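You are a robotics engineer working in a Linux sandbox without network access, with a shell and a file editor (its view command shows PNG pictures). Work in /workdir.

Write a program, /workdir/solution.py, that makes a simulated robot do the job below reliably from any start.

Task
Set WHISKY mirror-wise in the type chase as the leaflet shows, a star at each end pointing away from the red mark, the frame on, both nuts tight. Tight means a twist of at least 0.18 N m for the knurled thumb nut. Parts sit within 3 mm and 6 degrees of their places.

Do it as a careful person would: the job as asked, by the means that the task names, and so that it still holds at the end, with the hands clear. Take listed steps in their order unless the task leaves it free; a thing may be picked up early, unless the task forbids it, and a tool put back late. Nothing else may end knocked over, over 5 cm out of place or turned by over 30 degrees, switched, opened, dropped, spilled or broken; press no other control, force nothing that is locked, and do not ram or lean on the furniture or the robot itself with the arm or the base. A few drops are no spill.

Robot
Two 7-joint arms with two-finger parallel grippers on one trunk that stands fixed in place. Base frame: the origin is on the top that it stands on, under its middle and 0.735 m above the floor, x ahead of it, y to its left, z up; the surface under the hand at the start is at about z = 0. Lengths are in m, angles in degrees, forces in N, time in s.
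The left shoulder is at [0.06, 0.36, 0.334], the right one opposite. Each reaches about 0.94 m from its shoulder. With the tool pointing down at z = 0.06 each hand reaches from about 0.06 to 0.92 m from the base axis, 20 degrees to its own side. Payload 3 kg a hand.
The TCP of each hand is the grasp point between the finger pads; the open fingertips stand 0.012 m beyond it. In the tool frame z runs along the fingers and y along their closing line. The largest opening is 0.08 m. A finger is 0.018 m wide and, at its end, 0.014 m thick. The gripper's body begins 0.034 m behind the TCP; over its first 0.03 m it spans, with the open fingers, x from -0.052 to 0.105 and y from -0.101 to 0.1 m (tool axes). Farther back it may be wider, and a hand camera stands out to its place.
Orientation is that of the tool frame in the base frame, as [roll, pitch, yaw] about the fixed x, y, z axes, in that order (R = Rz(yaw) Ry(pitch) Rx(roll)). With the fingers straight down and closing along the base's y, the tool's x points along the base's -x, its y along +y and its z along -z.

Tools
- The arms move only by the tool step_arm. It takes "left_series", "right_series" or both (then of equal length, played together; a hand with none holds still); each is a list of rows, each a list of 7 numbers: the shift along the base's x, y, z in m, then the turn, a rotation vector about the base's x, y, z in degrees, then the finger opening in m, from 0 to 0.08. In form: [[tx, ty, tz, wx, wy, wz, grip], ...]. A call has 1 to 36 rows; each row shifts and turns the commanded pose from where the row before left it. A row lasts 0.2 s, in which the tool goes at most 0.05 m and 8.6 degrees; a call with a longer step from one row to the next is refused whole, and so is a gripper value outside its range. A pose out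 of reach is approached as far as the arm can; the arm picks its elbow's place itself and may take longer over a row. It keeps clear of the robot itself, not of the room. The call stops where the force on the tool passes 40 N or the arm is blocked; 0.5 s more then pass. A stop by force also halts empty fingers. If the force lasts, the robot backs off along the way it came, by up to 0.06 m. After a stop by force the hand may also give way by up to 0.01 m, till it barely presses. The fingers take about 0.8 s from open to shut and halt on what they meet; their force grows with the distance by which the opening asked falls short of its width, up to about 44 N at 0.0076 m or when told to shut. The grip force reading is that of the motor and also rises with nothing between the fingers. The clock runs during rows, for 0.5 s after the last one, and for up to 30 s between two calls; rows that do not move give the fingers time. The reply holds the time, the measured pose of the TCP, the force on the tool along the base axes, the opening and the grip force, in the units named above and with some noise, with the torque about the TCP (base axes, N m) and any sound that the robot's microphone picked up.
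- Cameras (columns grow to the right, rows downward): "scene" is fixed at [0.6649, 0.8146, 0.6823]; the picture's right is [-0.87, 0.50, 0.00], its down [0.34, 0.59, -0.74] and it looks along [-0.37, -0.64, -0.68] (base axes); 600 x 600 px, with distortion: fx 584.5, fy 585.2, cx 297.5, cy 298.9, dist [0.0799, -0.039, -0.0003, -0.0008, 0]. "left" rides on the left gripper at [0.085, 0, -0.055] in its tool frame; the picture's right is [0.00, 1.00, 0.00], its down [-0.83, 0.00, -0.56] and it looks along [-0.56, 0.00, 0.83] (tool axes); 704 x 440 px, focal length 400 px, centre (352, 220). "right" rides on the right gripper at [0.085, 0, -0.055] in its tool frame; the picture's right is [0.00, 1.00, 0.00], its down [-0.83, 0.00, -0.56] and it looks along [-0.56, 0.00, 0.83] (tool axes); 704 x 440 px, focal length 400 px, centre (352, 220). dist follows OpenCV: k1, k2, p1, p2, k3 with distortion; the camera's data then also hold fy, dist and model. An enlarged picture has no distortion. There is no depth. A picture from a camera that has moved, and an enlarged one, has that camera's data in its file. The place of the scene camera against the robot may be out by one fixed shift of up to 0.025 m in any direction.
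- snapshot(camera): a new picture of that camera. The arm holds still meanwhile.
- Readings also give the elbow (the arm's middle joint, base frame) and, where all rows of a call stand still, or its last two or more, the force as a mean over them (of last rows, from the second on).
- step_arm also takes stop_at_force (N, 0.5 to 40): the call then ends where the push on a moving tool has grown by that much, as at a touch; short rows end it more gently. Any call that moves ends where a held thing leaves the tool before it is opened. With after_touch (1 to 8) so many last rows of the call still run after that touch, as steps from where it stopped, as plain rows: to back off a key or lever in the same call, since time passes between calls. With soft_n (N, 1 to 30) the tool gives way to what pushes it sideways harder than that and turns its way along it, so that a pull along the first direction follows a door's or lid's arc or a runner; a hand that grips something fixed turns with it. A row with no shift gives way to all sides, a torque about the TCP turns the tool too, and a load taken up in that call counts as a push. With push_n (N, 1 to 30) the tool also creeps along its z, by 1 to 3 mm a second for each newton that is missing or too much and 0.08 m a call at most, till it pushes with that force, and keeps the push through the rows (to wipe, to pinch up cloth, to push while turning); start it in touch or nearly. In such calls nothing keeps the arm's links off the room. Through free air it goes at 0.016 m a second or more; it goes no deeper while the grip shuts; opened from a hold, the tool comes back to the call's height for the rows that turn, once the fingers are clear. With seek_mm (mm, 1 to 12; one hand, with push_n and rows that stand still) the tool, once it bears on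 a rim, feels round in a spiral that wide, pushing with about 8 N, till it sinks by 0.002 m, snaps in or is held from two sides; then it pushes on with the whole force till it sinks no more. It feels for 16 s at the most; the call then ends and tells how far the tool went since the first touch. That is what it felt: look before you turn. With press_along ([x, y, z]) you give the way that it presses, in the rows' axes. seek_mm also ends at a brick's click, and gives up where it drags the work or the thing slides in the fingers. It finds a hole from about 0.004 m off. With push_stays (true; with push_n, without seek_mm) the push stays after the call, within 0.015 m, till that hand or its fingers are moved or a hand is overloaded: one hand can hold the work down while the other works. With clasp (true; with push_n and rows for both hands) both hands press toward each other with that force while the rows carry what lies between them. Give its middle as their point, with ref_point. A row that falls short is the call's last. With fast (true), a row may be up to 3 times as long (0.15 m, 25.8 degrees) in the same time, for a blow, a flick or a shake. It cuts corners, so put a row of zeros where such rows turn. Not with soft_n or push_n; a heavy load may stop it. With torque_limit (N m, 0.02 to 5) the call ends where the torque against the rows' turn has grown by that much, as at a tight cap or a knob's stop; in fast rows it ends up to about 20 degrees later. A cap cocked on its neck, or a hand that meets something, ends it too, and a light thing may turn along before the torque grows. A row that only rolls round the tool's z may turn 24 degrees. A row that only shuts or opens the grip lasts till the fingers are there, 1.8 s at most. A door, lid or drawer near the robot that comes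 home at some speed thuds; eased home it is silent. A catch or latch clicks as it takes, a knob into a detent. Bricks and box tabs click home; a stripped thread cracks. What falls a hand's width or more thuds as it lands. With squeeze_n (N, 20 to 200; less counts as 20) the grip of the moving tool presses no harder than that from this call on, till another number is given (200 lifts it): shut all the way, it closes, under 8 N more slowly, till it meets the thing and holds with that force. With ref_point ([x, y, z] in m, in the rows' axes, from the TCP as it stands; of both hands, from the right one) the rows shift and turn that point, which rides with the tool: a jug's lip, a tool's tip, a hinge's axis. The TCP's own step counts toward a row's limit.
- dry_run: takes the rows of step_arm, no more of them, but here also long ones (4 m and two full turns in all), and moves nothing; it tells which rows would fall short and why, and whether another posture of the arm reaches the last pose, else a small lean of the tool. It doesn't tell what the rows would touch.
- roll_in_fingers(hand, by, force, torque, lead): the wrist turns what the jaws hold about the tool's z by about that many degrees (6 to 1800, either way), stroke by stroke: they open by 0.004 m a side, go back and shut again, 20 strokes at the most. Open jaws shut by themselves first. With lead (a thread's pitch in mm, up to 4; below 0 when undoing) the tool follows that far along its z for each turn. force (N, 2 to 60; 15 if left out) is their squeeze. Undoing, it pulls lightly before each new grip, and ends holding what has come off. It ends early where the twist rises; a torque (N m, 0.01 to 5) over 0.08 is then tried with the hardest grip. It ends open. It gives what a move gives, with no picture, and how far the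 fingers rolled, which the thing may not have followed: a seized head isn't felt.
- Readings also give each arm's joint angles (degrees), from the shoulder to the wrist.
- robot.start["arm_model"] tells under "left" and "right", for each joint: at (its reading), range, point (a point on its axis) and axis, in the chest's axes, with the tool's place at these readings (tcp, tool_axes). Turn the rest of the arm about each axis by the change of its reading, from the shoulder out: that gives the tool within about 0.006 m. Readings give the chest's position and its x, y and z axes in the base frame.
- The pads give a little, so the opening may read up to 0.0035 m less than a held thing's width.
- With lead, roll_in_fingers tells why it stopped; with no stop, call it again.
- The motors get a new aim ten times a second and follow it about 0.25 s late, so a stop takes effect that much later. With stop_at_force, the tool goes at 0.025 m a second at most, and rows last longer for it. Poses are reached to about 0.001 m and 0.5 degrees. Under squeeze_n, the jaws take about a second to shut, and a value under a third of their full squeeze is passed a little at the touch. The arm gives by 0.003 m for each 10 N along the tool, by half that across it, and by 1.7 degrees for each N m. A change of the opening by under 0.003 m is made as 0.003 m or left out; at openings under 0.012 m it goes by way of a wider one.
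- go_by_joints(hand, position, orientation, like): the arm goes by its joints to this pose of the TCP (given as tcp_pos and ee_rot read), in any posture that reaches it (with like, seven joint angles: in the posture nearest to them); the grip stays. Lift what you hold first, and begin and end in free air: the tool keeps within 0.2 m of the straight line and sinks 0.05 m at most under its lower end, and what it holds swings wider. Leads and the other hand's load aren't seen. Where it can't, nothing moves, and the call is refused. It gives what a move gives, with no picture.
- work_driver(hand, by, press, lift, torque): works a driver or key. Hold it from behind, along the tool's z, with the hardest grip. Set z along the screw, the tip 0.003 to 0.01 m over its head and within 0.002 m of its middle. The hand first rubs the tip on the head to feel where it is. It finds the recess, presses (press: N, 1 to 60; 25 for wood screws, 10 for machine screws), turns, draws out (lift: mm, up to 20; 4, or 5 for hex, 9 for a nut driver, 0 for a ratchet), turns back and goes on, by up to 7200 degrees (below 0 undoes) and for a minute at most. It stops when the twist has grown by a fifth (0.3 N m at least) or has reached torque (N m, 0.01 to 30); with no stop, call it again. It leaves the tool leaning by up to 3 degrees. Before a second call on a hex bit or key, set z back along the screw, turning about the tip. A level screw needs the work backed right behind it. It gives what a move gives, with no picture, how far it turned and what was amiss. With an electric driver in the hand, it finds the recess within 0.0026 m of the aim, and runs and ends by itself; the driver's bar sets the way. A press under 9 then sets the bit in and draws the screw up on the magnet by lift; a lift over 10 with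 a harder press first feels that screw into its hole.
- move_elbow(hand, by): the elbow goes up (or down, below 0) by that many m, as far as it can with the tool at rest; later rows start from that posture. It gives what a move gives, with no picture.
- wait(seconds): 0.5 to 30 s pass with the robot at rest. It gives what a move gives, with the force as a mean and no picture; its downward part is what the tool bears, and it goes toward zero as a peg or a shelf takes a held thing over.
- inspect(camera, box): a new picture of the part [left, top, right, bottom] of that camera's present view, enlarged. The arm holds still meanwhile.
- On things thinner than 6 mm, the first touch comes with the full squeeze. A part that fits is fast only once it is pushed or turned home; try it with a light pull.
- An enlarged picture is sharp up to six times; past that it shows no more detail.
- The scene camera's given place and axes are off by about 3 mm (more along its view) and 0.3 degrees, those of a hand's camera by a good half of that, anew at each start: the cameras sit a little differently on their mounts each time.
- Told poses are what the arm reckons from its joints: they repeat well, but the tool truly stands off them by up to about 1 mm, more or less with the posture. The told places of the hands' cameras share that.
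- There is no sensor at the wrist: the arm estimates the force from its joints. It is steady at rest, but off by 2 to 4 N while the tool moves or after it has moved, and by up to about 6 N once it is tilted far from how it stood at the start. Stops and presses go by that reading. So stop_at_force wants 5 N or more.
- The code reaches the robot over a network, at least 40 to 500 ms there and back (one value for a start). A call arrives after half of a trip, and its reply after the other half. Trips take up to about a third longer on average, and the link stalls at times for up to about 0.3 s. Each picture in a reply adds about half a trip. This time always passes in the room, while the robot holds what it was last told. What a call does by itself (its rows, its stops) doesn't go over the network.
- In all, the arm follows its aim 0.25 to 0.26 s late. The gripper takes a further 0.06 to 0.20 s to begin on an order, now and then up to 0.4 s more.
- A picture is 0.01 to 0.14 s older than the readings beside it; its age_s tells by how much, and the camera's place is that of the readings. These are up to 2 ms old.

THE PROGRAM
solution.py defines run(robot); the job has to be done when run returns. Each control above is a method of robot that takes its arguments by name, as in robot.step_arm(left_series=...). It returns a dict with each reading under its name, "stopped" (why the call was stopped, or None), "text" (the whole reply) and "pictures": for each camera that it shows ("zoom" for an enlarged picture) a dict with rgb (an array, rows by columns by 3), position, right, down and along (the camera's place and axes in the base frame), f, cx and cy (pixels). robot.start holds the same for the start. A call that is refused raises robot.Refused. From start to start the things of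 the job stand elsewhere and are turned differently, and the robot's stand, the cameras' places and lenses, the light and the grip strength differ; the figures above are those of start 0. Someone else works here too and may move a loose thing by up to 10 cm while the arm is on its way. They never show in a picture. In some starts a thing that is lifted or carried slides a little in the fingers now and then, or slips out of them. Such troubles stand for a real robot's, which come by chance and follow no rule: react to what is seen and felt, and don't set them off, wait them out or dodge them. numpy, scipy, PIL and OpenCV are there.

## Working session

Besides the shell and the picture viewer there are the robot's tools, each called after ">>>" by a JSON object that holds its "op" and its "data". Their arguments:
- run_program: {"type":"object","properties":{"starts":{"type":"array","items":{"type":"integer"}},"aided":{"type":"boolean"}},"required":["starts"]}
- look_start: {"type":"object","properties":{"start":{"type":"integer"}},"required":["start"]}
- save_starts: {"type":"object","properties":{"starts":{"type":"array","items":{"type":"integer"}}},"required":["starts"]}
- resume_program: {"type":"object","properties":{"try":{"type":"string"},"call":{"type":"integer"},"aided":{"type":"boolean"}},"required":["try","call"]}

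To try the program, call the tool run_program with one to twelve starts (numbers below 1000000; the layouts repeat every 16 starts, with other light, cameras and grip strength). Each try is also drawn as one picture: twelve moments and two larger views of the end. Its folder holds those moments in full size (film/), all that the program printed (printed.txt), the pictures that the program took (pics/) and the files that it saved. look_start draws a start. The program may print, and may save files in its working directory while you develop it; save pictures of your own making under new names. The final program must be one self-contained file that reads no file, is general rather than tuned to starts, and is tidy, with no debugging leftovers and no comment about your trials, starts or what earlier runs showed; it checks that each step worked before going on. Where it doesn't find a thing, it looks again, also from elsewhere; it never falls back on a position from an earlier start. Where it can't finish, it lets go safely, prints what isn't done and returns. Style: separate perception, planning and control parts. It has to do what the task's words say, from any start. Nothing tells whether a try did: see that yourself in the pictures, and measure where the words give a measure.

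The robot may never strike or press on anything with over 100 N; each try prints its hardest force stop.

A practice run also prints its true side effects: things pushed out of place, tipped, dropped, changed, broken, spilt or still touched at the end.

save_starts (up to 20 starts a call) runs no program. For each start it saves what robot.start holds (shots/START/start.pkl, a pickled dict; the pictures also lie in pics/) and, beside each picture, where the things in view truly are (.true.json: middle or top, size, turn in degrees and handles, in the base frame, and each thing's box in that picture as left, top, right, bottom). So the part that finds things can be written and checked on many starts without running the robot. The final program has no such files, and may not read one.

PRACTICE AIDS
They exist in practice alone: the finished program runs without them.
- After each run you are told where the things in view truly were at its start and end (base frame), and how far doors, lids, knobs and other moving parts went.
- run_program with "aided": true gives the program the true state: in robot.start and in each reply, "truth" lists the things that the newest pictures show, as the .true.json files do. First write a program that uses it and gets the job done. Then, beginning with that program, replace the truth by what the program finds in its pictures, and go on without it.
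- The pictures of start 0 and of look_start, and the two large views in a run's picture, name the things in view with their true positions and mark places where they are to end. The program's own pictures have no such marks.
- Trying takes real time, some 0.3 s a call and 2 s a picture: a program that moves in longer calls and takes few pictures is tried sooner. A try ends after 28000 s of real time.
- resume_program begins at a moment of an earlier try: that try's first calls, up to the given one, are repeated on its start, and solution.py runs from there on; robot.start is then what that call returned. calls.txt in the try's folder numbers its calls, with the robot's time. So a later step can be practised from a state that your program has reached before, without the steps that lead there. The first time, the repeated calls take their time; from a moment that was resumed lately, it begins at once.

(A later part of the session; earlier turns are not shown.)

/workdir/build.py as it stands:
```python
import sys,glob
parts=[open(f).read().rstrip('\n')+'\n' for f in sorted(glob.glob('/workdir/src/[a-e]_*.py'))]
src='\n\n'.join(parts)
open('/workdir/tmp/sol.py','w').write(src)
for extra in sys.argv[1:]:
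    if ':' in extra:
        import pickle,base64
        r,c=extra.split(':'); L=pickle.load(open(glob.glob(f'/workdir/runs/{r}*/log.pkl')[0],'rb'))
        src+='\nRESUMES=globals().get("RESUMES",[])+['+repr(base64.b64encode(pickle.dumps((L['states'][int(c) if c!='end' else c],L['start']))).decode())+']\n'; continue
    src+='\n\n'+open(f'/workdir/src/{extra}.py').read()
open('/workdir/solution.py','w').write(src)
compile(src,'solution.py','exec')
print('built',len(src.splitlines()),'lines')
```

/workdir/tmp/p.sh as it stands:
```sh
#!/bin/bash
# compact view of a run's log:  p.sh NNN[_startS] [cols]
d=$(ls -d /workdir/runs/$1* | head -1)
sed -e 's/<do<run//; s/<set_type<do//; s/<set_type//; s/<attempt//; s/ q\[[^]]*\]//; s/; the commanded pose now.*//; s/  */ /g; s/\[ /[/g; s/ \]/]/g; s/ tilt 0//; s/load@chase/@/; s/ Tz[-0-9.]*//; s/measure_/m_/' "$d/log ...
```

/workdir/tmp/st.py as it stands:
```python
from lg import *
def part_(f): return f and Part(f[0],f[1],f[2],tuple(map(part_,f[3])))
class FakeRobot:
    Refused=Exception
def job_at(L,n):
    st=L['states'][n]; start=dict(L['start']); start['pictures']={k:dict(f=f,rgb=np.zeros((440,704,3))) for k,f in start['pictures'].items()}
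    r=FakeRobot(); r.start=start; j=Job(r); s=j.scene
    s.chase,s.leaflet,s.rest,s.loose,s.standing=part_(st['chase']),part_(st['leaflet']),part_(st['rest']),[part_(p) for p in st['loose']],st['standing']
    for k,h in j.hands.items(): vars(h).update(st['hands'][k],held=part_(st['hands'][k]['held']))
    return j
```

```bash
cd /workdir; sed -i 's/def part_(f): return f and Part(f\[0\],f\[1\],f\[2\],tuple(map(part_,f\[3\])))/def part_(f): return f and Part(f[0],f[1],f[2],tuple(map(part_,f[3])),*f[4:])/' tmp/st.py; ls runs | tail -8; for s in 0 1 14 15; do echo == $s; tmp/p.sh 037_start$s 170 | grep -n 'PRINT\|FORCED\|PLAN\|FALLEN' | head -30; done
```

```text
034_start8
034_start9
035_start6
036_start6
037_start0
037_start1
037_start14
037_start15
== 0
1:PLAN {6: 'top', 5: 'chase', 1: 'place', 8: np.str_('place'), 9: 'top'}
80:FORCED place W [([358.0, 209.0, 30.0], 0)]
81:PRINT Setback: forced place W.
106:PRINT Setback: the H is not where it was.
211:FORCED chase K [([425.0, 276.0, 30.0], 0)]
212:PRINT Setback: forced chase K.
228: seen K FALLEN 0.80 [424.23 276.71 12.08 -1.42 0.12 -134.64] truth 0.0 -1.0 1.1 yaw 0.4
290:FORCED top Y [([353.0, 275.0, 12.0], 97)]
291:PRINT Setback: forced top Y.
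307: seen Y FALLEN 0.89 [335.2 271.26 15.23 96.09 0.09 99.19] truth -0.9 18.2 18.2 yaw 0.2 tilt 97
308:PRINT Setback: no Y was found that a hand can take.
323: seen Y FALLEN 0.90 [335.15 271.4 14.26 96.14 -0.33 99.17] truth -0.8 18.2 17.3 yaw 0.2 tilt 97
324:PRINT Setback: no Y was found that a hand can take.
339: seen Y FALLEN 0.86 [335.19 271.52 14.49 -95.92 0.76 -80.68] truth -0.7 18.1 17.5 yaw -179.7 tilt 97
340:PRINT Setback: no Y was found that a hand can take.
355: seen Y FALLEN 0.88 [335.1 271.32 14.7 95.88 -0.5 99.07] truth -0.8 18.3 17.7 yaw 0.1 tilt 97
356:PRINT Setback: no Y was found that a hand can take.
371: seen Y FALLEN 0.86 [335.06 271.55 14.57 -95.69 0.29 -81.04] truth -0.6 18.3 17.6 yaw 180.0 tilt 97
372:PRINT Setback: no Y was found that a hand can take.
387: seen Y FALLEN 0.91 [335.14 271.49 14.04 95.69 -0.65 99.18] truth -0.7 18.2 17.0 yaw 0.2 tilt 97
388:PRINT Setback: no Y was found that a hand can take.
403: seen Y FALLEN 0.85 [335.01 272.17 14.87 95.79 -0.12 97.74] truth 0.0 18.2 17.9 yaw -1.3 tilt 97
404:PRINT Setback: no Y was found that a hand can take.
406:PRINT Unfinished: too many setbacks; not done: fitting part 7 (Y), fitting part 8 (star), fitting part 9 (frame), fitting part 10 (nut), tightening part 10, fitting part 
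== 1
1:PLAN {6: 'top', 4: 'chase', 2: 'place', 8: np.str_('way'), 10: 'top'}
66:PRINT Setback: the fingers did not get the W.
128:FORCED place H [([443.0, 288.0, 30.0], 0)]
129:PRINT Setback: forced place H.
181:FORCED chase S [([521.0, 262.0, 12.0], 97)]
182:PRINT Setback: forced chase S.
199: seen S FALLEN 0.88 [540.34 259.24 15.64 -101.85 -0.02 86.62] truth 1.7 19.5 18.6 yaw -0.4 tilt 97
228: seen S FALLEN 0.87 [421.1 356.34 15.86 -99.39 2.88 89.32] truth 1.7 19.1 18.9 yaw -0.7 tilt 97
258: seen S FALLEN 0.86 [419.57 356.79 16.56 100. -2.64 -90.25] truth 2.5 19.5 19.6 yaw -1.3 tilt 97
286: seen S FALLEN 0.86 [419.91 356.43 15.72 -99.65 2.62 89.96] truth 1.6 18.9 18.7 yaw -0.0 tilt 97
315: seen S FALLEN 0.86 [421.02 358.17 14.56 98.8 -1.59 -88.32] truth 0.8 19.0 17.6 yaw 1.7 tilt 97
345: seen S FALLEN 0.88 [420.97 356.34 16.21 -99.37 2.61 89.37] truth 2.7 19.0 19.2 yaw -0.6 tilt 97
374: seen S FALLEN 0.86 [419.97 356.07 15.7 99.57 -2.47 -90.2] truth 1.9 19.0 18.7 yaw -0.2 tilt 97
375:PRINT Setback: the S could not be taken squarely.
392: seen S FALLEN 0.88 [419.82 355.65 15.6 -98.94 3.19 89.59] truth 2.4 18.8 18.6 yaw -0.4 tilt 97
421: seen S FALLEN 0.86 [421.56 356.68 16.33 99.18 -2.73 -90.58] truth 2.3 19.6 19.3 yaw -0.6 tilt 97
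450: seen S FALLEN 0.86 [421.16 356.46 16.05 -99.12 2.42 89.48] truth 1.5 19.2 19.1 yaw -0.5 tilt 97
480: seen S FALLEN 0.88 [419.56 355.8 15.51 -99.19 2.62 89.7] truth 2.2 19.6 18.5 yaw -0.3 tilt 97
508: seen S FALLEN 0.88 [418.91 356.04 15.9 98.86 -2.87 -90.26] truth 2.0 18.9 18.9 yaw -0.3 tilt 97
536: seen S FALLEN 0.87 [420.14 356.55 15.74 99.65 -2.89 -90.49] truth 1.4 19.1 18.7 yaw -0.5 tilt 97
564: seen S FALLEN 0.88 [419.92 355.42 16.5 -99.04 2.2 89.35] truth 1.6 18.9 19.5 yaw -0.7 tilt 97
565:PRINT Setback: the S could not be taken squarely.
582: seen S FALLEN 0.88 [419.86 355.28 16.34 -99.42 2.87 89.23] truth 1.7 18.9 19.3 yaw -0.8 tilt 97
611: seen S FALLEN 0.87 [419.24 356.85 15.33 99.56 -0.46 -89.82] truth 1.2 19.2 18.3 yaw 0.2 tilt 97
639: seen S FALLEN 0.87 [421.66 356.25 16.23 -99.41 3.05 89.09] truth 1.7 19.7 19.2 yaw -0.9 tilt 97
667: seen S FALLEN 0.90 [421.05 356.23 14.55 -99.79 0.12 90.01] truth 1.8 19.0 17.6 yaw 0.0 tilt 97
695: seen S FALLEN 0.86 [420.99 356.18 16.56 -99.88 2.96 89.28] truth 1.8 19.0 19.6 yaw -0.7 tilt 97
724: seen S FALLEN 0.87 [420.57 356.73 15.83 99.45 -2.45 -89.9] truth 1.3 19.6 18.8 yaw 0.1 tilt 97
752: seen S FALLEN 0.87 [419.63 357.03 16.06 98.21 -2.22 -89.28] truth 1.3 19.6 19.1 yaw -0.3 tilt 97
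753:PRINT Setback: the S could not be taken squarely.
== 14
1:PLAN {7: 'top', 6: 'chase', 1: 'place', 8: np.str_('way'), 10: 'top'}
60:PRINT Setback: the W is not where it was.
97:FORCED place W [([319.0, 160.0, 30.0], 0)]
98:PRINT Setback: forced place W.
224:FORCED chase Y [([402.0, 263.0, 41.0], 0)]
225:PRINT Setback: forced chase Y.
241: seen Y FALLEN 0.93 [402.71 262.63 23.68 -0.01 0.08 -131.89] truth -0.2 0.8 1.7 yaw 0.1
300:FORCED top star [([300.0, 139.0, 30.0], 0), ([185.0, 65.0, 12.0], 90)]
301:PRINT Setback: forced top star.
315: seen star FALLEN 0.97 [191.44 82.56 12.97 127.61 88.76 20.56] truth 18.6 -1.7 13.0 yaw -54.4 tilt 90
342: seen star FALLEN 0.97 [281.81 225.08 12.29 -105.14 89.65 99.77] truth 19.1 -1.1 12.3 yaw 74.8 tilt 90
369: seen star FALLEN 0.99 [258.75 202.99 11.53 -179.24 89.66 -109.75] truth 19.1 0.3 11.5 yaw 0.2 tilt 90
396: seen star FALLEN 0.97 [283.75 225.91 12.05 -94.54 89.17 110.21] truth 19.0 -1.2 12.0 yaw 85.2 tilt 90
424: seen star FALLEN 0.99 [258.83 202.14 11.59 -125.04 89.64 -54.85] truth 18.6 0.9 11.6 yaw 54.1 tilt 90
451: seen star FALLEN 0.97 [283.51 224.86 11.56 31.79 89.94 -123.1] truth 18.8 -1.2 11.6 yaw -148.1 tilt 90
478: seen star FALLEN 0.99 [258.85 202.89 11.79 -140.42 89.51 -71.04] truth 19.1 0.4 11.8 yaw 39.0 tilt 90
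479:PRINT Setback: the star could not be taken squarely.
493: seen star FALLEN 0.97 [258.8 203.01 11.87 -140.37 -89.72 29.64] truth 19.0 0.3 11.9 yaw 139.6 tilt 90
520: seen star FALLEN 0.97 [283.24 225.09 12.16 78.56 -89.35 -54.05] truth 19.5 -1.3 12.2 yaw -79.0 tilt 90
548: seen star FALLEN 0.98 [259.15 202.8 11.32 103.74 -89.64 145.62] truth 19.1 0.7 11.3 yaw -104.4 tilt 90
577: seen star FALLEN 0.97 [283.53 224.93 12.05 -119.32 89.3 85.36] truth 18.8 -1.1 12.0 yaw 60.4 tilt 90
605: seen star FALLEN 1.00 [258.35 202.72 11.75 -142.56 89.89 -72.63] truth 19.1 0.9 11.7 yaw 37.4 tilt 90
632: seen star FALLEN 0.97 [284.44 224.77 12.27 -89.99 89.38 114.88] truth 20.0 -0.7 12.3 yaw 89.9 tilt 90
659: seen star FALLEN 0.98 [259.97 202.3 11.72 -136.72 89.47 -66.79] truth 18.7 0.4 11.7 yaw 43.2 tilt 90
660:PRINT Setback: the star could not be taken squarely.
674: seen star FALLEN 1.00 [259.74 202.43 11.58 115.16 89.88 -175.05] truth 18.6 0.1 11.6 yaw -65.1 tilt 90
701: seen star FALLEN 0.94 [283.99 225.42 13.48 -162.06 86.95 42.53] truth 19.4 -0.9 13.5 yaw 17.5 tilt 90
728: seen star FALLEN 0.99 [258.95 203.01 11.78 -112.39 89.59 -42.93] truth 19.0 0.5 11.8 yaw 67.1 tilt 90
756: seen star FALLEN 0.98 [283.25 225.68 12.17 -179.45 -89.84 -155.47] truth 19.8 -0.8 12.2 yaw 179.5 tilt 90
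784: seen star FALLEN 0.99 [259.16 202.11 11.52 -101.61 89.47 -32.05] truth 18.8 0.6 11.5 yaw 78.0 tilt 90
== 15
1:PLAN {3: 'top', 2: 'chase', 5: 'place', 8: np.str_('way'), 10: 'top'}
98:FORCED chase H [([392.0, 294.0, 41.0], 0)]
99:PRINT Setback: forced chase H.
119: seen H FALLEN 0.84 [392.08 295.72 23.25 -1.51 0.62 -137.21] truth -1.2 -1.2 1.2 yaw -0.2
191:FORCED top I [([279.0, 104.0, 14.0], 116)]
192:PRINT Setback: forced top I.
211: seen I FALLEN 0.85 [297.4 100.19 21.95 176.39 62.32 -15.67] truth -18.8 -0.1 23.0 yaw -3.7 tilt 116
242: seen I FALLEN 0.84 [389.05 389.36 7.87 -22.62 87.03 -18.46] truth -19.9 1.1 7.9 yaw -23.5 tilt 90
334:FORCED place K [([427.0, 301.0, 36.0], 16)]
335:PRINT Setback: forced place K.
423:FORCED way frame [([449.0, 251.0, 15.0], 32)]
424:PRINT Setback: forced way frame.
438: seen frame FALLEN 0.61 [447.83 253.59 12.19 32.73 0.06 43.41] truth -0.9 -2.7 12.2 yaw 0.4 tilt 32
453:PRINT Setback: the fingers met something beside the frame.
468: seen frame FALLEN 0.69 [452.12 250.21 7.39 18.54 -0.09 43.45] truth -1.6 -1.5 7.4 yaw 0.4 tilt 19
665:FORCED top nut [([347.0, 309.0, 7.0], 0), ([323.0, 199.0, 37.0], 0)]
666:PRINT Setback: forced top nut.
694:PRINT Setback: no nut was found that a hand can take.
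722:PRINT Setback: no nut was found that a hand can take.
750:PRINT Setback: no nut was found that a hand can take.
778:PRINT Setback: no nut was found that a hand can take.
806:PRINT Setback: no nut was found that a hand can take.
834:PRINT Setback: no nut was found that a hand can take.
862:PRINT Setback: no nut was found that a hand can take.
865:PRINT Unfinished: too many setbacks; not done: fitting part 11 (nut), tightening part 11.
```

```bash
cd /workdir; sed -n 1,400p src/b_perception.py
```

```text
# ======================================================================================
# Perception
# ======================================================================================

UP = (0.0, 0.0, 1.0)
BRIGHT, DARK, EITHER = 1, -1, 0

# The outcome of an edge fit. For each of the six freedoms, support is the share of the
# telling edges that was found in the pictures.
Fit = namedtuple("Fit", "pose support matches")


class View:
    """A picture with its camera. The mount corrects the camera's told pose."""

    def __init__(self, picture, mount, hidden_by=(), calibrated=False):
        axes = np.column_stack([picture["right"], picture["down"], picture["along"]])
        self.told = np.eye(4)
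        self.told[:3, :3] = Rotation.from_matrix(axes).as_matrix()
        self.told[:3, 3] = 1000 * np.asarray(picture["position"])
        self.mount, self.calibrated = mount, calibrated
        self.focal = picture["f"]
        self.centre = np.array([picture["cx"], picture["cy"]]) - 0.5
        self.image = cv2.GaussianBlur(np.asarray(picture["rgb"], np.float32), (0, 0), 0.7)
        self.hidden_by = list(hidden_by)

    @property
    def pose(self):
        return self.told @ self.mount

    def project(self, points):
        """Pixels and depths of points in the base frame."""
        local = transform(inverse(self.pose), points)
        depth = np.maximum(local[..., 2], 1e-3)
        return local[..., :2] / depth[..., None] * self.focal + self.centre, depth

    def shows(self, points, boxes=(), border=2):
        """Which points lie in the picture with no box before them."""
        pixels, _ = self.project(points)
        size = np.array(self.image.shape[1::-1])
        free = np.all((pixels >= border) & (pixels <= size - 1 - border), axis=-1)
        for box in [*self.hidden_by, *boxes]:
            to_box = inverse(box.pose)
            eye = transform(to_box, self.pose[:3, 3])
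            ray = transform(to_box, points) - eye
            ray[np.abs(ray) < 1e-9] = 1e-9
            a, b = (box.low + 0.3 - eye) / ray, (box.high - 0.3 - eye) / ray
            enter, leave = np.minimum(a, b).max(axis=-1), np.maximum(a, b).min(axis=-1)
            free &= ~((enter < leave) & (enter < 1) & (leave > 0))
        return free

    def sample(self, pixels):
        return cv2.remap(self.image, pixels.astype(np.float32), None, cv2.INTER_LINEAR,
                         borderMode=cv2.BORDER_REPLICATE)

    def rectify(self, grid, boxes=()):
        """The colours at a grid of points, and where they are valid."""
        pixels, depth = self.project(grid)
        cell = np.linalg.norm(grid[0, 1] - grid[0, 0]) * self.focal / np.median(depth)
        image = cv2.GaussianBlur(self.image, (0, 0), cell / 3) if 2 < cell < 60 else self.image
        colours = cv2.remap(image, pixels.astype(np.float32), None, cv2.INTER_LINEAR,
                            borderMode=cv2.BORDER_REPLICATE)
        return colours, self.shows(grid, boxes)


def grid_on(plane, half_x, half_y, step):
    """Points on a pose's x-y plane; x grows with the column and y with the row."""
    nx, ny = int(half_x / step), int(half_y / step)
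    x, y = np.meshgrid(np.arange(-nx, nx + 1) * step, np.arange(-ny, ny + 1) * step)
    return transform(plane, np.stack([x, y, np.zeros_like(x)], axis=-1))


# ---- Wire models. A row holds a point, its edge's direction, the side from which the edge
# ---- can be seen, and whether the face to its left is the brighter or the darker one.

def edge(start, end, facing=UP, shade=EITHER, spacing=3.0, trim=0.5):
    start, end = np.array(start, float), np.array(end, float)
    length = np.linalg.norm(end - start)
    count = max(1, round(length / spacing))
    along = trim + (np.arange(count) + 0.5) / count * (length - 2 * trim)
    way = (end - start) / length
    return np.array([[*(start + s * way), *way, *facing, shade] for s in along])


def rectangle(length, width, z, shade=EITHER, spacing=4.0):
    corners = [(sx * length / 2, sy * width / 2, z)
               for sx, sy in ((-1, -1), (1, -1), (1, 1), (-1, 1))]
    return np.vstack([edge(corners[i - 1], corners[i], UP, shade, spacing / (2 - i % 2))
                      for i in range(4)])


def circle(x, radius, z, shade=EITHER, count=16):
    turn = np.arange(count) * 2 * np.pi / count
    return np.array([[x + radius * c, radius * s, z, -s, c, 0, *UP, shade]
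                     for c, s in zip(np.cos(turn), np.sin(turn))])


def glyph_edges(kind):
    """The bright relief against the black top: its base on the near side, its top beyond."""
    outline, rows = GLYPHS[kind], []
    for a, b in zip(outline, outline[1:] + outline[:1]):
        if np.hypot(b[0] - a[0], b[1] - a[1]) > 1.5:
            out = np.array([b[1] - a[1], a[0] - b[0], 0.0])
            rows += [edge((*a, BODY_TOP), (*b, BODY_TOP), out, BRIGHT, 1.5, 0.3),
                     edge((*a, GLYPH_TOP), (*b, GLYPH_TOP), -out, BRIGHT, 1.5, 0.3)]
    return np.vstack(rows)


def type_edges(kind):
    half, rows = TYPE_WIDTH[kind] / 2, []
    for side, end in product((-1, 1), (-1, 1)):
        x, facing = side * half, (side, 0, 0)
        rows += [edge((x, end * BODY_DEPTH / 2, FOOT_TOP + 2),
                      (x, end * BODY_DEPTH / 2, BODY_TOP - 1), facing),
                 edge((x, end * FOOT_DEPTH / 2, 1), (x, end * FOOT_DEPTH / 2, FOOT_TOP - 1), facing),
                 edge((x, 0, 0.2), (x, end * (FOOT_DEPTH / 2 - 1), 0.2), facing, spacing=1.5)]
    top = rectangle(2 * half, BODY_DEPTH, BODY_TOP, DARK, 2.5)
    return np.vstack([glyph_edges(kind), top, *rows])


def chase_edges():
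    end, near, far, top = CHASE[0] / 2, CHASE[1] / 2, CHASE[1] / 2 + TAB[1], CHASE[2]
    mark = [(-MARK[0], MARK[1], top), (MARK[0], MARK[1], top), (0, MARK[2], top)]
    tab = [(side * TAB[0] / 2, y, TAB[2])
           for side, y in ((1, near), (1, far), (-1, far), (-1, near))]
    rows = [rectangle(*CHASE[:2], top), rectangle(*POCKET, top)]
    rows += [edge(a, b, trim=1.5) for a, b in zip(tab, tab[1:])]
    rows += [edge(mark[i - 1], mark[i], spacing=1.5, trim=1) for i in range(3)]
    for side in (-1, 1):
        face = [(side * end, y, z) for y, z in ((-near, top), (-near, 0), (near, 0), (near, top))]
        rows += [edge(a, b, (side, 0, 0), trim=1.5) for a, b in zip(face, face[1:])]
        rows += [circle(side * STUD_X, 2, STUD_TOP, count=8)]
    return np.vstack(rows)


def frame_edges():
    top = FRAME[2]
    return np.vstack([rectangle(*FRAME[:2], top), rectangle(*WINDOW, top),
                      circle(STUD_X, FRAME_HOLE, top), circle(-STUD_X, FRAME_HOLE, top)])


def nut_edges():
    knurl = circle(0, NUT_RADIUS, NUT_COLLAR[1], count=32)
    knurl[:, 6:9] = knurl[:, :3] * (1, 1, 0)
    return np.vstack([circle(0, NUT_FACE, NUT_HEIGHT, count=48),
                      circle(0, NUT_BORE, NUT_HEIGHT, count=24), knurl])


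def collar_edges():
    """The ring that a nut shows when it lies upside down."""
    return circle(0, NUT_COLLAR[0], NUT_HEIGHT, count=32)


def leaflet_edges():
    half, lean = LEAFLET_WIDTH / 2, pose_of(roll=-LEAFLET_LEAN)
    corners = transform(lean, [(-half, 0, 200), (-half, 0, 3), (half, 0, 3), (half, 0, 200)])
    return np.vstack([edge(a, b, spacing=8) for a, b in zip(corners, corners[1:])])


def face_edges(box):
    """The outlines of a box's six faces."""
    rows = []
    for axis, side in product(range(3), (0, 1)):
        ends = np.array([box.low, box.high])
        corners = [ends[np.roll((side, a, b), axis), range(3)]
                   for a, b in ((0, 0), (1, 0), (1, 1), (0, 1))]
        facing = np.eye(3)[axis] * (2 * side - 1)
        rows += [edge(corners[i - 1], corners[i], facing, spacing=5) for i in range(4)]
    return np.vstack(rows)


@lru_cache(maxsize=None)
def edges_all_round(kind):
    """The wire model of a part that may lie in any way."""
    if kind == "frame":
        return frame_edges()[::2]
    if kind == "nut":
        under = np.vstack([circle(0, NUT_BORE, 0, count=10), circle(0, NUT_COLLAR[0], 0),
                           circle(0, NUT_RADIUS, NUT_COLLAR[1], count=24)])
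        under[:, 8] = -1
        rims = np.vstack([circle(0, NUT_RADIUS, z, count=24) for z in (NUT_COLLAR[1], NUT_HEIGHT)]
                         + [circle(0, NUT_COLLAR[0], 0)])
        rims[:, 6:9] = rims[:, :3] * (1, 1, 0) / np.linalg.norm(rims[:, :2], axis=1, keepdims=True)
        return np.vstack([circle(0, NUT_FACE, NUT_HEIGHT, count=24),
                          circle(0, NUT_BORE, NUT_HEIGHT, count=10), under, rims])
    origin, width = np.eye(4), TYPE_WIDTH[kind]
    body = face_edges(block(origin, width, BODY_DEPTH, BODY_TOP, FOOT_TOP))
    foot = face_edges(block(origin, width, FOOT_DEPTH, FOOT_TOP))
    outline = [(*corner, GLYPH_TOP) for corner in GLYPHS[kind]]
    glyph = [edge(a, b, spacing=5) for a, b in zip(outline, outline[1:] + outline[:1])
             if np.linalg.norm(np.subtract(a, b)) > 4]
    return np.vstack([body[body[:, 8] >= 0], foot[foot[:, 8] <= 0], *glyph])


@lru_cache(maxsize=None)
def edges_of(kind):
    makers = {"chase": chase_edges, "frame": frame_edges, "nut": nut_edges,
              "collar": collar_edges, "leaflet": leaflet_edges}
    return makers[kind]() if kind in makers else type_edges(kind)


def model_of(part):
    """The wire model of a part with its members."""
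    rows = [edges_all_round(part.kind) if tilt_of(part.pose) > 45 else edges_of(part.kind)]
    for member in part.members:
        own, turn = edges_of(member.kind), member.pose[:3, :3].T
        rows.append(np.hstack([transform(member.pose, own[:, :3]), own[:, 3:6] @ turn,
                               own[:, 6:9] @ turn, own[:, 9:]]))
    return np.vstack(rows)


# ---- Fitting a wire model to the edges in pictures

def edge_profiles(view, part, spread, boxes, steps):
    """Edge strength across each visible point of the model, and how the pose moves it."""
    rows = model_of(part)
    turn = part.pose[:3, :3]
    points, way = transform(part.pose, rows[:, :3]), rows[:, 3:6] @ turn.T
    faces_eye = np.sum((rows[:, 6:9] @ turn.T) * (view.pose[:3, 3] - points), axis=1) > 0
    own = [] if part.kind in ("nut", "collar", "leaflet") else boxes_of(part)
    own += [box for member in members_of(part) for box in boxes_of(member)]
    seen = faces_eye & view.shows(points, [*own, *boxes], border=4)
    if not seen.any():
        return None
    rows, points, way = rows[seen], points[seen], way[seen]
    pixels, depth = view.project(points)
    tangent = view.project(points + 0.1 * way)[0] - pixels
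    tangent /= np.linalg.norm(tangent, axis=1, keepdims=True) + 1e-9
    normal = np.column_stack([tangent[:, 1], -tangent[:, 0]])
    per_mm = view.focal / depth
    slopes = np.column_stack([
        np.sum((view.project(transform(part.pose @ pose_of(*nudge), rows[:, :3]))[0] - pixels)
               * normal, axis=1) / per_mm / 0.01 for nudge in 0.01 * np.eye(6)])
    reach = np.max(np.linalg.norm(slopes * spread, axis=1)) + 1.0
    offsets = np.linspace(-reach, reach, steps)
    across = pixels[:, None] + (offsets * per_mm[:, None])[..., None] * normal[:, None]
    change = sum(view.sample(across + k * tangent[:, None] + 0.7 * normal[:, None])
                 - view.sample(across + k * tangent[:, None] - 0.7 * normal[:, None])
                 for k in (-2, -1, 0, 1, 2)) / 7
    strength = np.linalg.norm(change, axis=2) / np.sqrt(3)
    strength[change.sum(axis=2) * rows[:, 9:] < 0] = 0
    left, mid, right = strength[:, :-2], strength[:, 1:-1], strength[:, 2:]
    weight = np.where((mid > left) & (mid >= right), mid ** 2 / (mid ** 2 + 3.0 ** 2), 0)
    bend = np.minimum(left - 2 * mid + right, -1e-6)
    place = offsets[1:-1] + np.clip((left - right) / (2 * bend), -1, 1) * (offsets[1] - offsets[0])
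    best = np.argsort(-weight, axis=1)[:, :12]
    return dict(local=rows[:, :3], pixels=pixels, normal=normal, per_mm=per_mm, slopes=slopes,
                place=np.take_along_axis(place, best, 1), weight=np.take_along_axis(weight, best, 1))


def agreement(found, moves, blur):
    """For each move of the pose and each point: how well an edge lies at the moved point."""
    miss = (moves @ found["slopes"].T)[..., None] - found["place"]
    return found["weight"] * np.exp(-0.5 * (miss / blur) ** 2)


def best_move(found, spread, blur):
    """Search the whole spread for the move that lays most points on edges."""
    random = np.random.default_rng(0)
    reach = np.abs(found["place"]).max()
    offsets = np.linspace(-reach, reach, 161)
    width = max(blur, reach / 5)
    moves = np.vstack([np.zeros(6), random.uniform(-1, 1, (1500, 6)) * spread])
    scale = np.sqrt(np.mean(found["slopes"] ** 2, axis=0)) + 1e-9
    rows = np.arange(len(found["slopes"]))
    for _ in range(5):
        miss = offsets[:, None, None] - found["place"]
        table = (found["weight"] * np.exp(-0.5 * (miss / width) ** 2)).max(axis=2)
        index = np.rint((moves @ found["slopes"].T + reach) / (offsets[1] - offsets[0]))
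        score = table[np.clip(index, 0, 160).astype(int), rows].sum(axis=1)
        leaders = moves[np.argsort(-score)[:40]]
        scatter = random.normal(size=(1000, 6)) * np.minimum(width / scale, spread)
        scatter *= random.random((1000, 6)) < 0.5
        moves = np.vstack([leaders, np.clip(np.repeat(leaders, 25, 0) + scatter, -spread, spread)])
        width = max(blur, width * 0.6)
    return moves[0]


def fit_edges(views, part, spread, boxes=(), blur=0.25):
    """Move a part, by up to spread along and about its own axes, onto its edges in the views."""
    spread = np.asarray(spread, float)
    pose, support, matches = part.pose, np.zeros(6), []
    for coarse in (True, False):
        each = [(view, edge_profiles(view, replace(part, pose=pose), spread * coarse, boxes,
                                     160 if coarse else 40)) for view in views]
        each = [(view, one) for view, one in each if one]
        if not each:
            return Fit(pose, np.zeros(6), [])
        found = {key: np.concatenate([one[key] for _, one in each]) for key in each[0][1]}
        slopes, rows = found["slopes"], np.arange(len(found["slopes"]))
        move = best_move(found, spread, blur) if coarse else np.zeros(6)
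        stiffness = np.diag((blur / np.maximum(spread, 1e-6)) ** 2)
        for width in blur * np.array([2, 1.5, 1, 1, 1]):
            fits = agreement(found, move, width)
            weight, place = fits.max(axis=1), found["place"][rows, fits.argmax(axis=1)]
            move = np.linalg.solve(slopes.T * weight @ slopes + stiffness, slopes.T @ (weight * place))
        pose = pose @ pose_of(*move)
        support = weight @ slopes ** 2 / (np.sum(slopes ** 2, axis=0) + 1.0)
        targets = found["pixels"] + (place * found["per_mm"])[:, None] * found["normal"]
        ends = np.cumsum([len(one["local"]) for _, one in each])[:-1]
        pieces = [np.split(column, ends) for column in (
            found["local"], targets, found["normal"] / found["per_mm"][:, None], weight)]
        matches = list(zip([view for view, _ in each], *pieces))
    return Fit(pose, support, matches)


def calibrate(fits, pose, mount):
    """The camera's mount and the part's pose that explain fits made from several sides."""
    values = np.zeros(9)

    def misses(values):
        rows = [values[3:] * (0.3, 0.3, 0.3, 2.5, 2.5, 2.5)]
        for view, local, targets, normal, weight in (m for fit in fits for m in fit.matches):
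            view.mount = mount @ pose_of(*values[3:])
            placed = transform(pose @ pose_of(*values[:2], yaw=values[2]), local)
            rows.append(np.sqrt(weight) * np.sum((view.project(placed)[0] - targets) * normal, 1))
        return np.concatenate(rows)

    for _ in range(3):
        now = misses(values)
        slopes = np.column_stack([(misses(values + 0.01 * e) - now) / 0.01 for e in np.eye(9)])
        values -= np.linalg.lstsq(slopes, now, rcond=None)[0]
    return mount @ pose_of(*values[3:]), pose @ pose_of(*values[:2], yaw=values[2])


# ---- Finding things in pictures from above

def peaks_of(image, radius, least, most=60):
    """Rows and columns of an image's local maxima, highest first."""
    top = cv2.dilate(image, np.ones((2 * radius + 1,) * 2, np.uint8))
    rows, columns = np.nonzero((image == top) & (image > least))
    order = np.argsort(-image[rows, columns])[:most]
    return list(zip(rows[order], columns[order]))


def filled(outline, yaw, half, step):
    """A turned outline, drawn smoothly on a square grid."""
    size, fine = 2 * half + 1, 8
    points = transform(pose_of(yaw=yaw), [(x, y, 0) for x, y in outline])[:, :2]
    canvas = np.zeros((size * fine, size * fine), np.uint8)
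    cv2.fillPoly(canvas, [np.rint(((points / step + half + 0.5) * fine - 0.5) * 16).astype(np.int32)],
                 255, shift=4)
    return cv2.resize(canvas, (size, size), interpolation=cv2.INTER_AREA).astype(np.float32) / 255


def oblong(length, width, x=0.0, y=0.0):
    return [(x + sx * length / 2, y + sy * width / 2)
            for sx, sy in ((-1, -1), (1, -1), (1, 1), (-1, 1))]


@lru_cache(maxsize=None)
def glyph_bank():
    """Each glyph on its black top at every turn, on a 1 mm grid, ready for correlation."""
    labels, patterns, masks = [], [], []
    for kind, outline in GLYPHS.items():
        for yaw in range(0, PERIOD.get(kind, 360), 6):
            mask = filled(oblong(TYPE_WIDTH[kind] - 1.5, BODY_DEPTH - 1), yaw, 17, 1.0).ravel()
            pattern = cv2.GaussianBlur(filled(outline, yaw, 17, 1.0), (0, 0), 0.7).ravel()
            pattern = pattern - pattern @ mask / mask.sum()
            labels.append((kind, yaw))
            patterns.append(pattern * mask / np.sqrt(pattern ** 2 @ mask))
            masks.append(mask)
    return labels, np.array(patterns), np.array(masks)


def read_glyph(view, x, y, base=0.0, reach=5):
    """The type that best explains the picture round a place; it stands at the height base."""
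    grid = grid_on(pose_of(x, y, base + GLYPH_TOP - 0.7), 17 + reach, 17 + reach, 1.0)
    colours, valid = view.rectify(grid)
    grey = np.sqrt(colours[..., :2].mean(axis=2))
    patches = np.lib.stride_tricks.sliding_window_view(grey - grey.mean(), (35, 35)).reshape(-1, 35 * 35)
    labels, patterns, masks = glyph_bank()
    spread = patches ** 2 @ masks.T - (patches @ masks.T) ** 2 / masks.sum(axis=1)
    scores = patches @ patterns.T / np.sqrt(spread + 0.05 * masks.sum(axis=1))
    place, best = np.unravel_index(scores.argmax(), scores.shape)
    row, column = divmod(place, 2 * reach + 1)
    whole = valid[row + 9:row + 26, column + 9:column + 26].all()
    kind, yaw = labels[best]
    return Part(kind, pose_of(x + column - reach, y + row - reach, base, yaw=yaw),
                float(scores[place, best]) * whole)


def ground_of(view, z, step):
    """A grid at the height z that covers the near part of what a view shows."""
    size = np.array(view.image.shape[1::-1])
    rays = (np.array([(0, 0), (1, 0), (0, 1), (1, 1)]) * size - view.centre) / view.focal
    rays = np.column_stack([rays, np.ones(4)]) @ view.pose[:3, :3].T
    eye = view.pose[:3, 3]
    drop = eye[2] - z
    reach = rays[:, :2] * drop / np.maximum(-rays[:, 2:], np.linalg.norm(rays[:, :2], axis=1)[:, None] / 1.6)
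    low, high = reach.min(axis=0), reach.max(axis=0)
    return grid_on(pose_of(*(eye[:2] + (low + high) / 2), z), *((high - low) / 2 + 2 * step), step)


def disc(radius, inner=-1.0):
    span = np.arange(-int(radius), int(radius) + 1)
    distance = np.hypot(*np.meshgrid(span, span))
    shape = ((distance <= radius) & (distance > inner)).astype(np.float32)
    return shape / shape.sum()
```

```bash
cd /workdir; sed -n 400,750p src/b_perception.py
```

```text
def mean_over(image, kernel):
    return cv2.filter2D(image, -1, kernel, borderType=cv2.BORDER_REPLICATE)


def find_types(view, base=0.0):
    """The upright types in a view."""
    grid = ground_of(view, base + GLYPH_TOP - 0.7, 1.0)
    colours, valid = view.rectify(grid)
    level = np.log(colours[..., :2].mean(axis=2) + 8)
    detail = np.abs(level - cv2.GaussianBlur(level, (0, 0), 2.0))
    busy = mean_over(np.minimum(detail, 0.3), disc(8)) * valid
    found = [read_glyph(view, *grid[spot][:2], base) for spot in peaks_of(busy, 5, 0.05)]
    fits = [(part, fit_edges([view], part, (1.5, 1.5, 0, 0, 0, 5), blur=0.35))
            for part in distinct(found) if part.score > 0.72]
    return [Part(part.kind, fit.pose, part.score + fit.support[:2].mean())
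            for part, fit in fits if fit.support[:2].min() > 0.38]


def tints(colours):
    """How much bluer and how much redder than the wooden top each colour is."""
    red, green, blue = np.moveaxis(np.log(colours + 4), -1, 0)
    return blue - red, red - green


def find_nuts(view, base=0.0):
    """The nuts in a view: even grey discs with a dark bore and an edge all round."""
    grid = ground_of(view, base + NUT_HEIGHT, 1.0)
    colours, valid = view.rectify(grid)
    level = np.log(colours.mean(axis=2) + 8)
    ring = disc(10.5, 5.0)
    face = mean_over(level, ring)
    rough = np.sqrt(np.maximum(mean_over(level ** 2, ring) - face ** 2, 0))
    bore = face - mean_over(level, disc(2.0))
    grey = (mean_over(tints(colours)[0], ring) > -0.55) & (bore > 0.6) & (rough < 0.25)
    score = bore / (rough + 0.08) * grey * (mean_over(valid.astype(np.float32), disc(12)) > 0.97)
    found = []
    for spot in peaks_of(score.astype(np.float32), 8, 2.0, 8):
        guess = Part("nut", pose_of(*grid[spot][:2], base))
        fit = fit_edges([view], guess, (1.5, 1.5, 0, 0, 0, 0), blur=0.6)
        found.append(Part("nut", fit.pose, float(fit.support[:2].min())))
    return distinct([part for part in found if part.score > 0.5])


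def is_upside_down(views, part):
    """Whether what was taken for an upright nut shows its collar."""
    return part.kind == "nut" and fit_edges(
        views, Part("collar", part.pose), (1, 1, 0, 0, 0, 0), blur=0.5).support[:2].mean() > 0.28


def distinct(parts, gap=12.0):
    """Of the parts found at one place, the best."""
    kept = []
    for part in sorted(parts, key=lambda part: -part.score):
        if all(apart(part.pose, other.pose) > gap for other in kept):
            kept.append(part)
    return kept


def top_view(views, z, step):
    """The views joined on a level grid; each cell comes from the steepest view of it."""
    corners = np.vstack([ground_of(view, z, 50)[::1, ::1].reshape(-1, 3) for view in views])
    low, high = corners.min(axis=0), corners.max(axis=0)
    grid = grid_on(pose_of(*(low + high) / 2), *((high - low) / 2)[:2], step)
    joined, nearest = np.zeros(grid.shape, np.float32), np.full(grid.shape[:2], np.inf)
    for view in views:
        colours, valid = view.rectify(grid)
        slant = np.linalg.norm(grid[..., :2] - view.pose[:2, 3], axis=-1) / view.pose[2, 3]
        better = valid & (slant < nearest)
        joined[better], nearest[better] = colours[better], slant[better]
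    return grid, joined, np.isfinite(nearest)


def find_shape(grid, likeness, valid, inside, outside, turns):
    """Where outlines lie best: likeness is to be high in the one set and low in the other."""
    step = np.linalg.norm(grid[0, 1] - grid[0, 0])
    half = int(np.linalg.norm(np.vstack(inside + outside), axis=1).max() / step) + 1
    signed = ((likeness - 0.5) * valid).astype(np.float32)
    best, pose = -np.inf, None
    for yaw in turns:
        high, low = (sum(filled(outline, yaw, half, step) for outline in outlines)
                     for outlines in (inside, outside))
        score = cv2.filter2D(signed, -1, high / high.sum() - low / low.sum(),
                             borderType=cv2.BORDER_CONSTANT)
        spot = np.unravel_index(score.argmax(), score.shape)
        if score[spot] > best:
            best, pose = float(score[spot]), pose_of(*grid[spot][:2], yaw=yaw)
    return pose, best


def material_maps(views, z, step=3.0):
    """A level grid, where it is seen, and how grey, how red and how light each cell is."""
    grid, colours, valid = top_view(views, z, step)
    cool, red = tints(colours)
    light = np.log(colours.mean(axis=2) + 4)
    warm = valid & (cool <= np.median(cool[valid]))
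    return (grid, valid, np.clip((cool - np.median(cool[warm]) - 0.2) / 0.3, 0, 1),
            np.clip((red - np.median(red[warm]) - 0.25) / 0.25, 0, 1), light - np.median(light[warm]))


def find_chase(views):
    """The chase: a grey bar with a tab on one side and the red mark on the other."""
    grid, valid, grey, red, _ = material_maps(views, CHASE[2])
    length, width = CHASE[:2]
    inside = [oblong(length - 6, 6, y=side * (width / 2 - 4)) for side in (-1, 1)]
    outside = [oblong(length, 8, y=side * (width / 2 + 8)) for side in (-1, 1)]
    outside += 3 * [oblong(8, width, x=side * (length / 2 + 8)) for side in (-1, 1)]
    inside += 3 * [oblong(8, width - 6, x=side * (length / 2 - 6)) for side in (-1, 1)]
    pose, score = find_shape(grid, grey, valid, inside, outside, range(0, 180, 3))
    fit = fit_edges(views, Part("chase", pose), (6, 6, 0, 0, 0, 2.5), blur=0.6)
    poses = [fit.pose, fit.pose @ pose_of(yaw=180)]
    marks = [redness(views, transform(pose, [(0, -24.5, CHASE[2])])) for pose in poses]
    if score < 0.45 or abs(marks[0] - marks[1]) < 0.3:
        return None
    return Part("chase", poses[int(np.argmax(marks))], score)


def confirm(views, part, spread, boxes=(), least=0.36):
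    """A part at its corrected pose if it is about where it is thought to be, or None."""
    fit = fit_edges(views, part, spread, boxes, blur=0.6)
    return replace(part, pose=fit.pose) if fit.support[:2].mean() > least else None


def find_in_place(views, part, boxes):
    """A part at its corrected pose if it sits about at its place in the chase, or None."""
    if part.kind == "nut":
        return confirm(views, Part("nut", raised(part.pose, 3)), (1, 1, 4, 1, 1, 0), boxes, 0.6)
    if part.kind == "frame":
        return confirm(views, part, (3, 2, 0, 0, 0, 1), boxes, 0.6)
    for view in views:
        glyph = read_glyph(view, *part.pose[:3, 3], reach=6)
        if (glyph.kind == part.kind and glyph.score > 0.72
                and min(turn_between(pose, part.pose) for pose in twins_of(glyph)) < 10):
            return confirm(views, part, (6, 2, 0, 0, 0, 3), boxes, 0.3)
    return None


def redness(views, points):
    """The mean redness at some points, over the views that show them."""
    seen = [tints(view.sample(view.project(points)[0][None]))[1][0][view.shows(points)]
            for view in views]
    seen = np.concatenate(seen)
    return float(seen.mean()) if len(seen) else 0.0


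def find_frame(views):
    """The frame: an orange bar with a long window, on its rest or on the top.

    Its score tells how well it fits as lying flat.
    """
    grid, valid, _, red, _ = material_maps(views, REST[2] + FRAME[2])
    length, width = FRAME[:2]
    inside = [oblong(length - 4, 7, y=side * 16.5) for side in (-1, 1)]
    inside += [oblong(36, width - 4, x=side * 111) for side in (-1, 1)]
    outside = [oblong(length, 8, y=side * (width / 2 + 9)) for side in (-1, 1)]
    outside += 3 * [oblong(8, width, x=side * (length / 2 + 9)) for side in (-1, 1)]
    pose, score = find_shape(grid, red, valid, inside, outside, range(0, 180, 3))
    if score < 0.4:
        return None
    fits = [fit_edges(views, Part("frame", raised(pose, base)), (8, 8, 0, 0, 0, 2.5), blur=0.6)
            for base in (REST[2], 0.0)]
    return max((Part("frame", fit.pose, fit.support[:2].mean()) for fit in fits),
               key=lambda part: part.score)


def find_leaflet(views):
    """The leaflet, by the line along which its white sheet stands on the wood."""
    grid, valid, grey, _, light = material_maps(views, 0.0, 4.0)
    paper = grey * np.clip((light + 0.6) / 0.3, 0, 1)
    inside = [oblong(LEAFLET_WIDTH - 10, 10, y=9)]
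    outside = [oblong(LEAFLET_WIDTH, 12, y=-10)]
    outside += 3 * [oblong(24, 10, x=side * (LEAFLET_WIDTH / 2 + 22), y=9) for side in (-1, 1)]
    pose, score = find_shape(grid, paper, valid, inside, outside, range(0, 360, 3))
    if score < 0.5:
        return None
    return Part("leaflet", fit_edges(views, Part("leaflet", pose), (12, 8, 0, 0, 0, 2.5), blur=1.0).pose, score)


# ---- Finding things that have fallen, and may lie in any way

class Outlines:
    """The edges in a view that the known parts do not explain."""
    DIRECTIONS = 12

    def __init__(self, view, known):
        self.view = view
        level = 16 * np.sqrt(view.image + 8)
        slopes = np.stack([cv2.Sobel(level, cv2.CV_32F, *order) for order in ((1, 0), (0, 1))])
        channel = np.linalg.norm(slopes, axis=0).argmax(axis=2)[None, ..., None]
        dx, dy = np.take_along_axis(slopes, channel, axis=3)[..., 0]
        least = max(16.0, 3 * np.median(np.hypot(dx, dy)))
        edges = cv2.Canny(dx.astype(np.int16), dy.astype(np.int16), least, 1.8 * least, L2gradient=True)
        for part in known:
            if part.kind == "chase":    # things may lie on it, so only its own lines are wiped
                for pixel in view.project(transform(part.pose, edges_of("chase")[:, :3]))[0]:
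                    cv2.circle(edges, np.clip(pixel, -9, 9999).astype(int), 4, 0, -1)
            else:
                for box in boxes_of(part):
                    pixels = np.clip(view.project(corners_of(box, 2.0))[0], -9999, 9999)
                    cv2.fillConvexPoly(edges, cv2.convexHull(pixels.astype(np.int32)), 0)
        self.edges, self.angle = edges > 0, np.arctan2(dx, -dy)
        self.distances = np.array([cv2.distanceTransform(
            np.uint8(~self.edges | (np.abs(np.cos(self.angle - angle)) < 0.95)), cv2.DIST_L2, 3)
            for angle in np.arange(self.DIRECTIONS) * np.pi / self.DIRECTIONS], np.float16)

    def clutter(self, grid):
        """At points of a level grid: how much edge lies round them in the rarer direction."""
        spread = 14 * self.view.focal / self.view.pose[2, 3] / 4
        waves = self.edges[..., None] * np.dstack([np.ones_like(self.angle), np.cos(2 * self.angle),
                                                   np.sin(2 * self.angle)])
        waves = cv2.resize(waves, None, fx=0.25, fy=0.25, interpolation=cv2.INTER_AREA)
        waves = cv2.GaussianBlur(waves, (0, 0), spread)
        amount = waves[..., 0] - np.linalg.norm(waves[..., 1:], axis=2)
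        pixels = (self.view.project(grid)[0] / 4).astype(np.float32)
        return cv2.remap(amount, pixels, None, cv2.INTER_LINEAR)

    def match(self, rows, poses, blur):
        """For each pose of a wire model: how much of it lies on edges, and how much is in view."""
        local = (inverse(self.view.pose) @ poses).astype(np.float32)
        points, way, facing = (local[:, :3, :3] @ rows[:, i:i + 3].T.astype(np.float32) for i in (0, 3, 6))
        points += local[:, :3, 3:]
        depth = points[:, 2]
        rays = points / depth[:, None]
        tangent = way[:, :2] - rays[:, :2] * way[:, 2:]
        weight = np.clip(-4 * np.sum(facing * rays, axis=1), 0, 1) * np.linalg.norm(tangent, axis=1)
        direction = np.rint(np.arctan2(tangent[:, 1], tangent[:, 0]) / np.pi * self.DIRECTIONS).astype(int)
        column, row = (np.clip(np.rint(rays[:, i] * self.view.focal + self.view.centre[i]), 0,
                               self.edges.shape[1 - i] - 1).astype(int) for i in (0, 1))
        miss = self.distances[direction % self.DIRECTIONS, row, column] * depth / self.view.focal
        return np.sum(weight / (1 + (miss / blur) ** 2), axis=1), weight.sum(axis=1)


def middle_of(kind):
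    return np.array([0, 0, {"frame": FRAME[2], "nut": NUT_HEIGHT}.get(kind, GLYPH_TOP) / 2])


def jolted(poses, kind, shift, turn, random):
    """Poses moved by chance; each turns about the part's middle."""
    result, middle = poses.copy(), middle_of(kind)
    size = random.random((len(poses), 1)) + 0.15
    turns = Rotation.from_rotvec(random.normal(size=(len(poses), 3)) * size * turn, degrees=True)
    result[:, :3, :3] = poses[:, :3, :3] @ turns.as_matrix()
    result[:, :3, 3] += (poses - result)[:, :3, :3] @ middle
    result[:, :3, 3] += random.normal(size=(len(poses), 3)) * size * shift
    return result


def search_pose(outlines, kind, poses):
    """From many guesses, climb to the pose that lays most of a part's outline on edges."""
    random, rows = np.random.default_rng(0), edges_all_round(kind)
    turn = np.array([4.0, 0.7, 0.7]) if kind == "frame" else 4.0

    def rate(poses, blur):
        hit, seen = np.sum([one.match(rows, poses, blur) for one in outlines], axis=0)
        lowest = (poses[:, 2, :3] @ rows[:, :3].T).min(axis=1) + poses[:, 2, 3]
        return hit - (0.4 + 0.1 * np.maximum(-2 - lowest, 0)) * seen

    for count, blur in zip((160, 120, 90, 60, 40, 25, 12, 6, 3),
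                           (3, 2.5, 2, 1.6, 1.3, 1, 0.8, 0.7, 0.7)):
        poses = poses[np.argsort(-rate(poses, blur))[:count]]
        for _ in range(2):
            broods = np.repeat(poses, 600 // count + 6, 0)
            broods = jolted(broods, kind, 0.6 * blur, turn * blur, random).reshape(count, -1, 4, 4)
            broods = np.concatenate([poses[:, None], broods], axis=1)
            scores = rate(broods.reshape(-1, 4, 4), blur).reshape(count, -1)
            poses = broods[range(count), scores.argmax(axis=1)]
    return poses[rate(poses, blur).argmax()]


def guesses_at(kind, spot, count=4000):
    """Poses by chance round a spot. Half of a small part's poses lie square on some side."""
    random = np.random.default_rng(0)
    if kind == "frame":
        turns = Rotation.from_euler("xyz", random.normal(
            (0, 0, yaw_of(spot)), (20, 8, 2), (count, 3)), degrees=True).as_matrix()
    else:
        angles = np.column_stack([90 * random.integers(4, size=(count, 2)), 360 * random.random(count)])
        turns = Rotation.from_euler("zxz", angles, degrees=True).as_matrix()
        turns[::2] = Rotation.random(count // 2, random_state=0).as_matrix()
    middles = np.column_stack([random.normal(spot[:2, 3], 5, (count, 2)), random.uniform(5, 60, count)])
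    poses = np.tile(np.eye(4), (count, 1, 1))
    poses[:, :3, :3], poses[:, :3, 3] = turns, middles - turns @ middle_of(kind)
    return poses


def fit_fallen(outlines, kind, spot, known):
    """The way for a part to lie at a spot that best explains the three nearest views."""
    near = sorted(outlines, key=lambda one: (not one.view.shows(spot[:3, 3], border=30),
                                             apart(one.view.pose, spot)))[:3]
    part = Part(kind, search_pose(near, kind, guesses_at(kind, spot)))
    fit = fit_edges([one.view for one in near], part, (1.5, 1.5, 1.5, 2, 2, 2), all_boxes(known), blur=0.6)
    return Part(kind, fit.pose, fit.support[:3].mean(), fallen=True)


def find_fallen_frame(views, known, flat):
    """The frame as it leans or lies on something, if that fits better than lying flat."""
    part = fit_fallen([Outlines(view, known) for view in views], "frame", flat.pose, known)
    differs = tilt_of(part.pose) > 3 or abs(part.pose[2, 3] - flat.pose[2, 3]) > 4
    return part if differs and part.score > flat.score + 0.1 else flat


def find_fallen(views, known, wanted, least):
    """Types and nuts, counted by their kinds, at places where the views show something unknown."""
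    outlines = [Outlines(view, known) for view in views]
    chase = next(part.pose for part in known if part.kind == "chase")
    grid = grid_on(at_height(chase, 18), 500, 400, 3.0)
    seen = np.array([view.shows(grid, border=30) for view in views])
    clutter = np.sum([one.clutter(grid) for one in outlines] * seen, axis=0) / (seen.sum(axis=0) + 0.3)
    candidates, found = [], []
    for peak, kind in product(peaks_of(clutter.astype(np.float32), 5, 0.01, len(wanted) + 7), wanted):
        candidates.append(fit_fallen(outlines, kind, pose_of(*grid[peak]), known))
        candidates[-1].score += 4 * min(clutter[peak], 0.05)
    for part in sorted(candidates, key=lambda part: -part.score):
        lacking = wanted[part.kind] > sum(other.kind == part.kind for other in found)
        middle = part.pose @ pose_of(*middle_of(part.kind))
        if lacking and part.score > least and all(
                apart(middle, other.pose @ pose_of(*middle_of(other.kind))) > 15 for other in found):
            found.append(part)
    return found


# ---- Measuring a loose part from close by

def measure_upright(view, part):
    """The exact pose of an upright part, or None if it is not about where it is thought to be."""
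    guess = part
    if part.kind in GLYPHS:
        guess = read_glyph(view, *part.pose[:2, 3], reach=12)
        guess.pose = min(twins_of(guess), key=lambda pose: turn_between(pose, part.pose))
        if guess.kind != part.kind or guess.score < 0.6 or turn_between(guess.pose, part.pose) > 15:
            return None
    spread = {"nut": (12, 12, 0, 0, 0, 0), "frame": (9, 9, 0, 0, 0, 2)}
    fit = fit_edges([view], guess, spread.get(part.kind, (2, 2, 0, 0, 0, 6)))
    return fit.pose if min(fit.support[:2]) > 0.25 and max(fit.support[:2]) > 0.4 else None


def measure_fallen(view, part, boxes):
    """The same for a fallen part. One view does not tell its height, so that is kept."""
    fit = fit_edges([view], part, (4, 4, 4, 2, 2, 2), boxes, blur=0.5)
    if fit.support[:3].mean() < 0.3:
        return None
    was, now = (transform(pose, middle_of(part.kind)) for pose in (part.pose, fit.pose))
    sight = now - view.pose[:3, 3]
    return pose_of(*now - was + sight * (was - now)[2] / sight[2]) @ part.pose
```

```bash
cd /workdir; python3 build.py; tmp/p.sh 037_start1/ 190 2>/dev/null | sed -n 199,262p; ls -d runs/037*; cat tmp/t13.py
```

```text
built 2111 lines
runs/037_start0
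runs/037_start1
runs/037_start14
runs/037_start15
from t7 import *
for run in sys.argv[1:]:
    L,V,j,known,odd=setup(run); s=j.scene
    for v in V: v.calibrated=True
    t0=time.time(); found=[p for v in V for p in find_types(v)+find_nuts(v)]
    ok=j.take_stock(V,found); print(run,ok,dict(j.lost()),len(s.chase.members),round(time.time()-t0))
    s.loose+=find_fallen(V,s.parts(),j.lost()-Counter(['frame'])); print('  time',round(time.time()-t0))
    for p in s.loose:
        if not p.fallen: continue
        t0=time.time(); gs=plan_grasps(j.arms,s,p,None); print('  ',p.kind,round(p.score,2),p.pose[:3,3],round(tilt_of(p.pose)),len(gs),round(time.time()-t0,1),end=' ')
        if gs:
            g=gs[0]; t=g.pose@g.grip.aim; h=Part(p.kind,inverse(g.grip.hold),fallen=True); rel=plan_release(h); s2=[x for x in s.loose]; s.loose.remove(p)
            sd=next(plan_set_downs(j.arms,s,g.side,h,None),None); s.loose=s2
            print(g.side,t[:3,3],round(heading_of(t)),round(pitch_of(t)),round(g.grip.opening),'cost',round(g.grip.cost),'release',np.round(rel),round(tilt_of(tool_pose((0,0,0),0,rel[0])@h.pose)),sd is not None and (sd[:3,3],round(heading_of(sd))))
        else: print()
```

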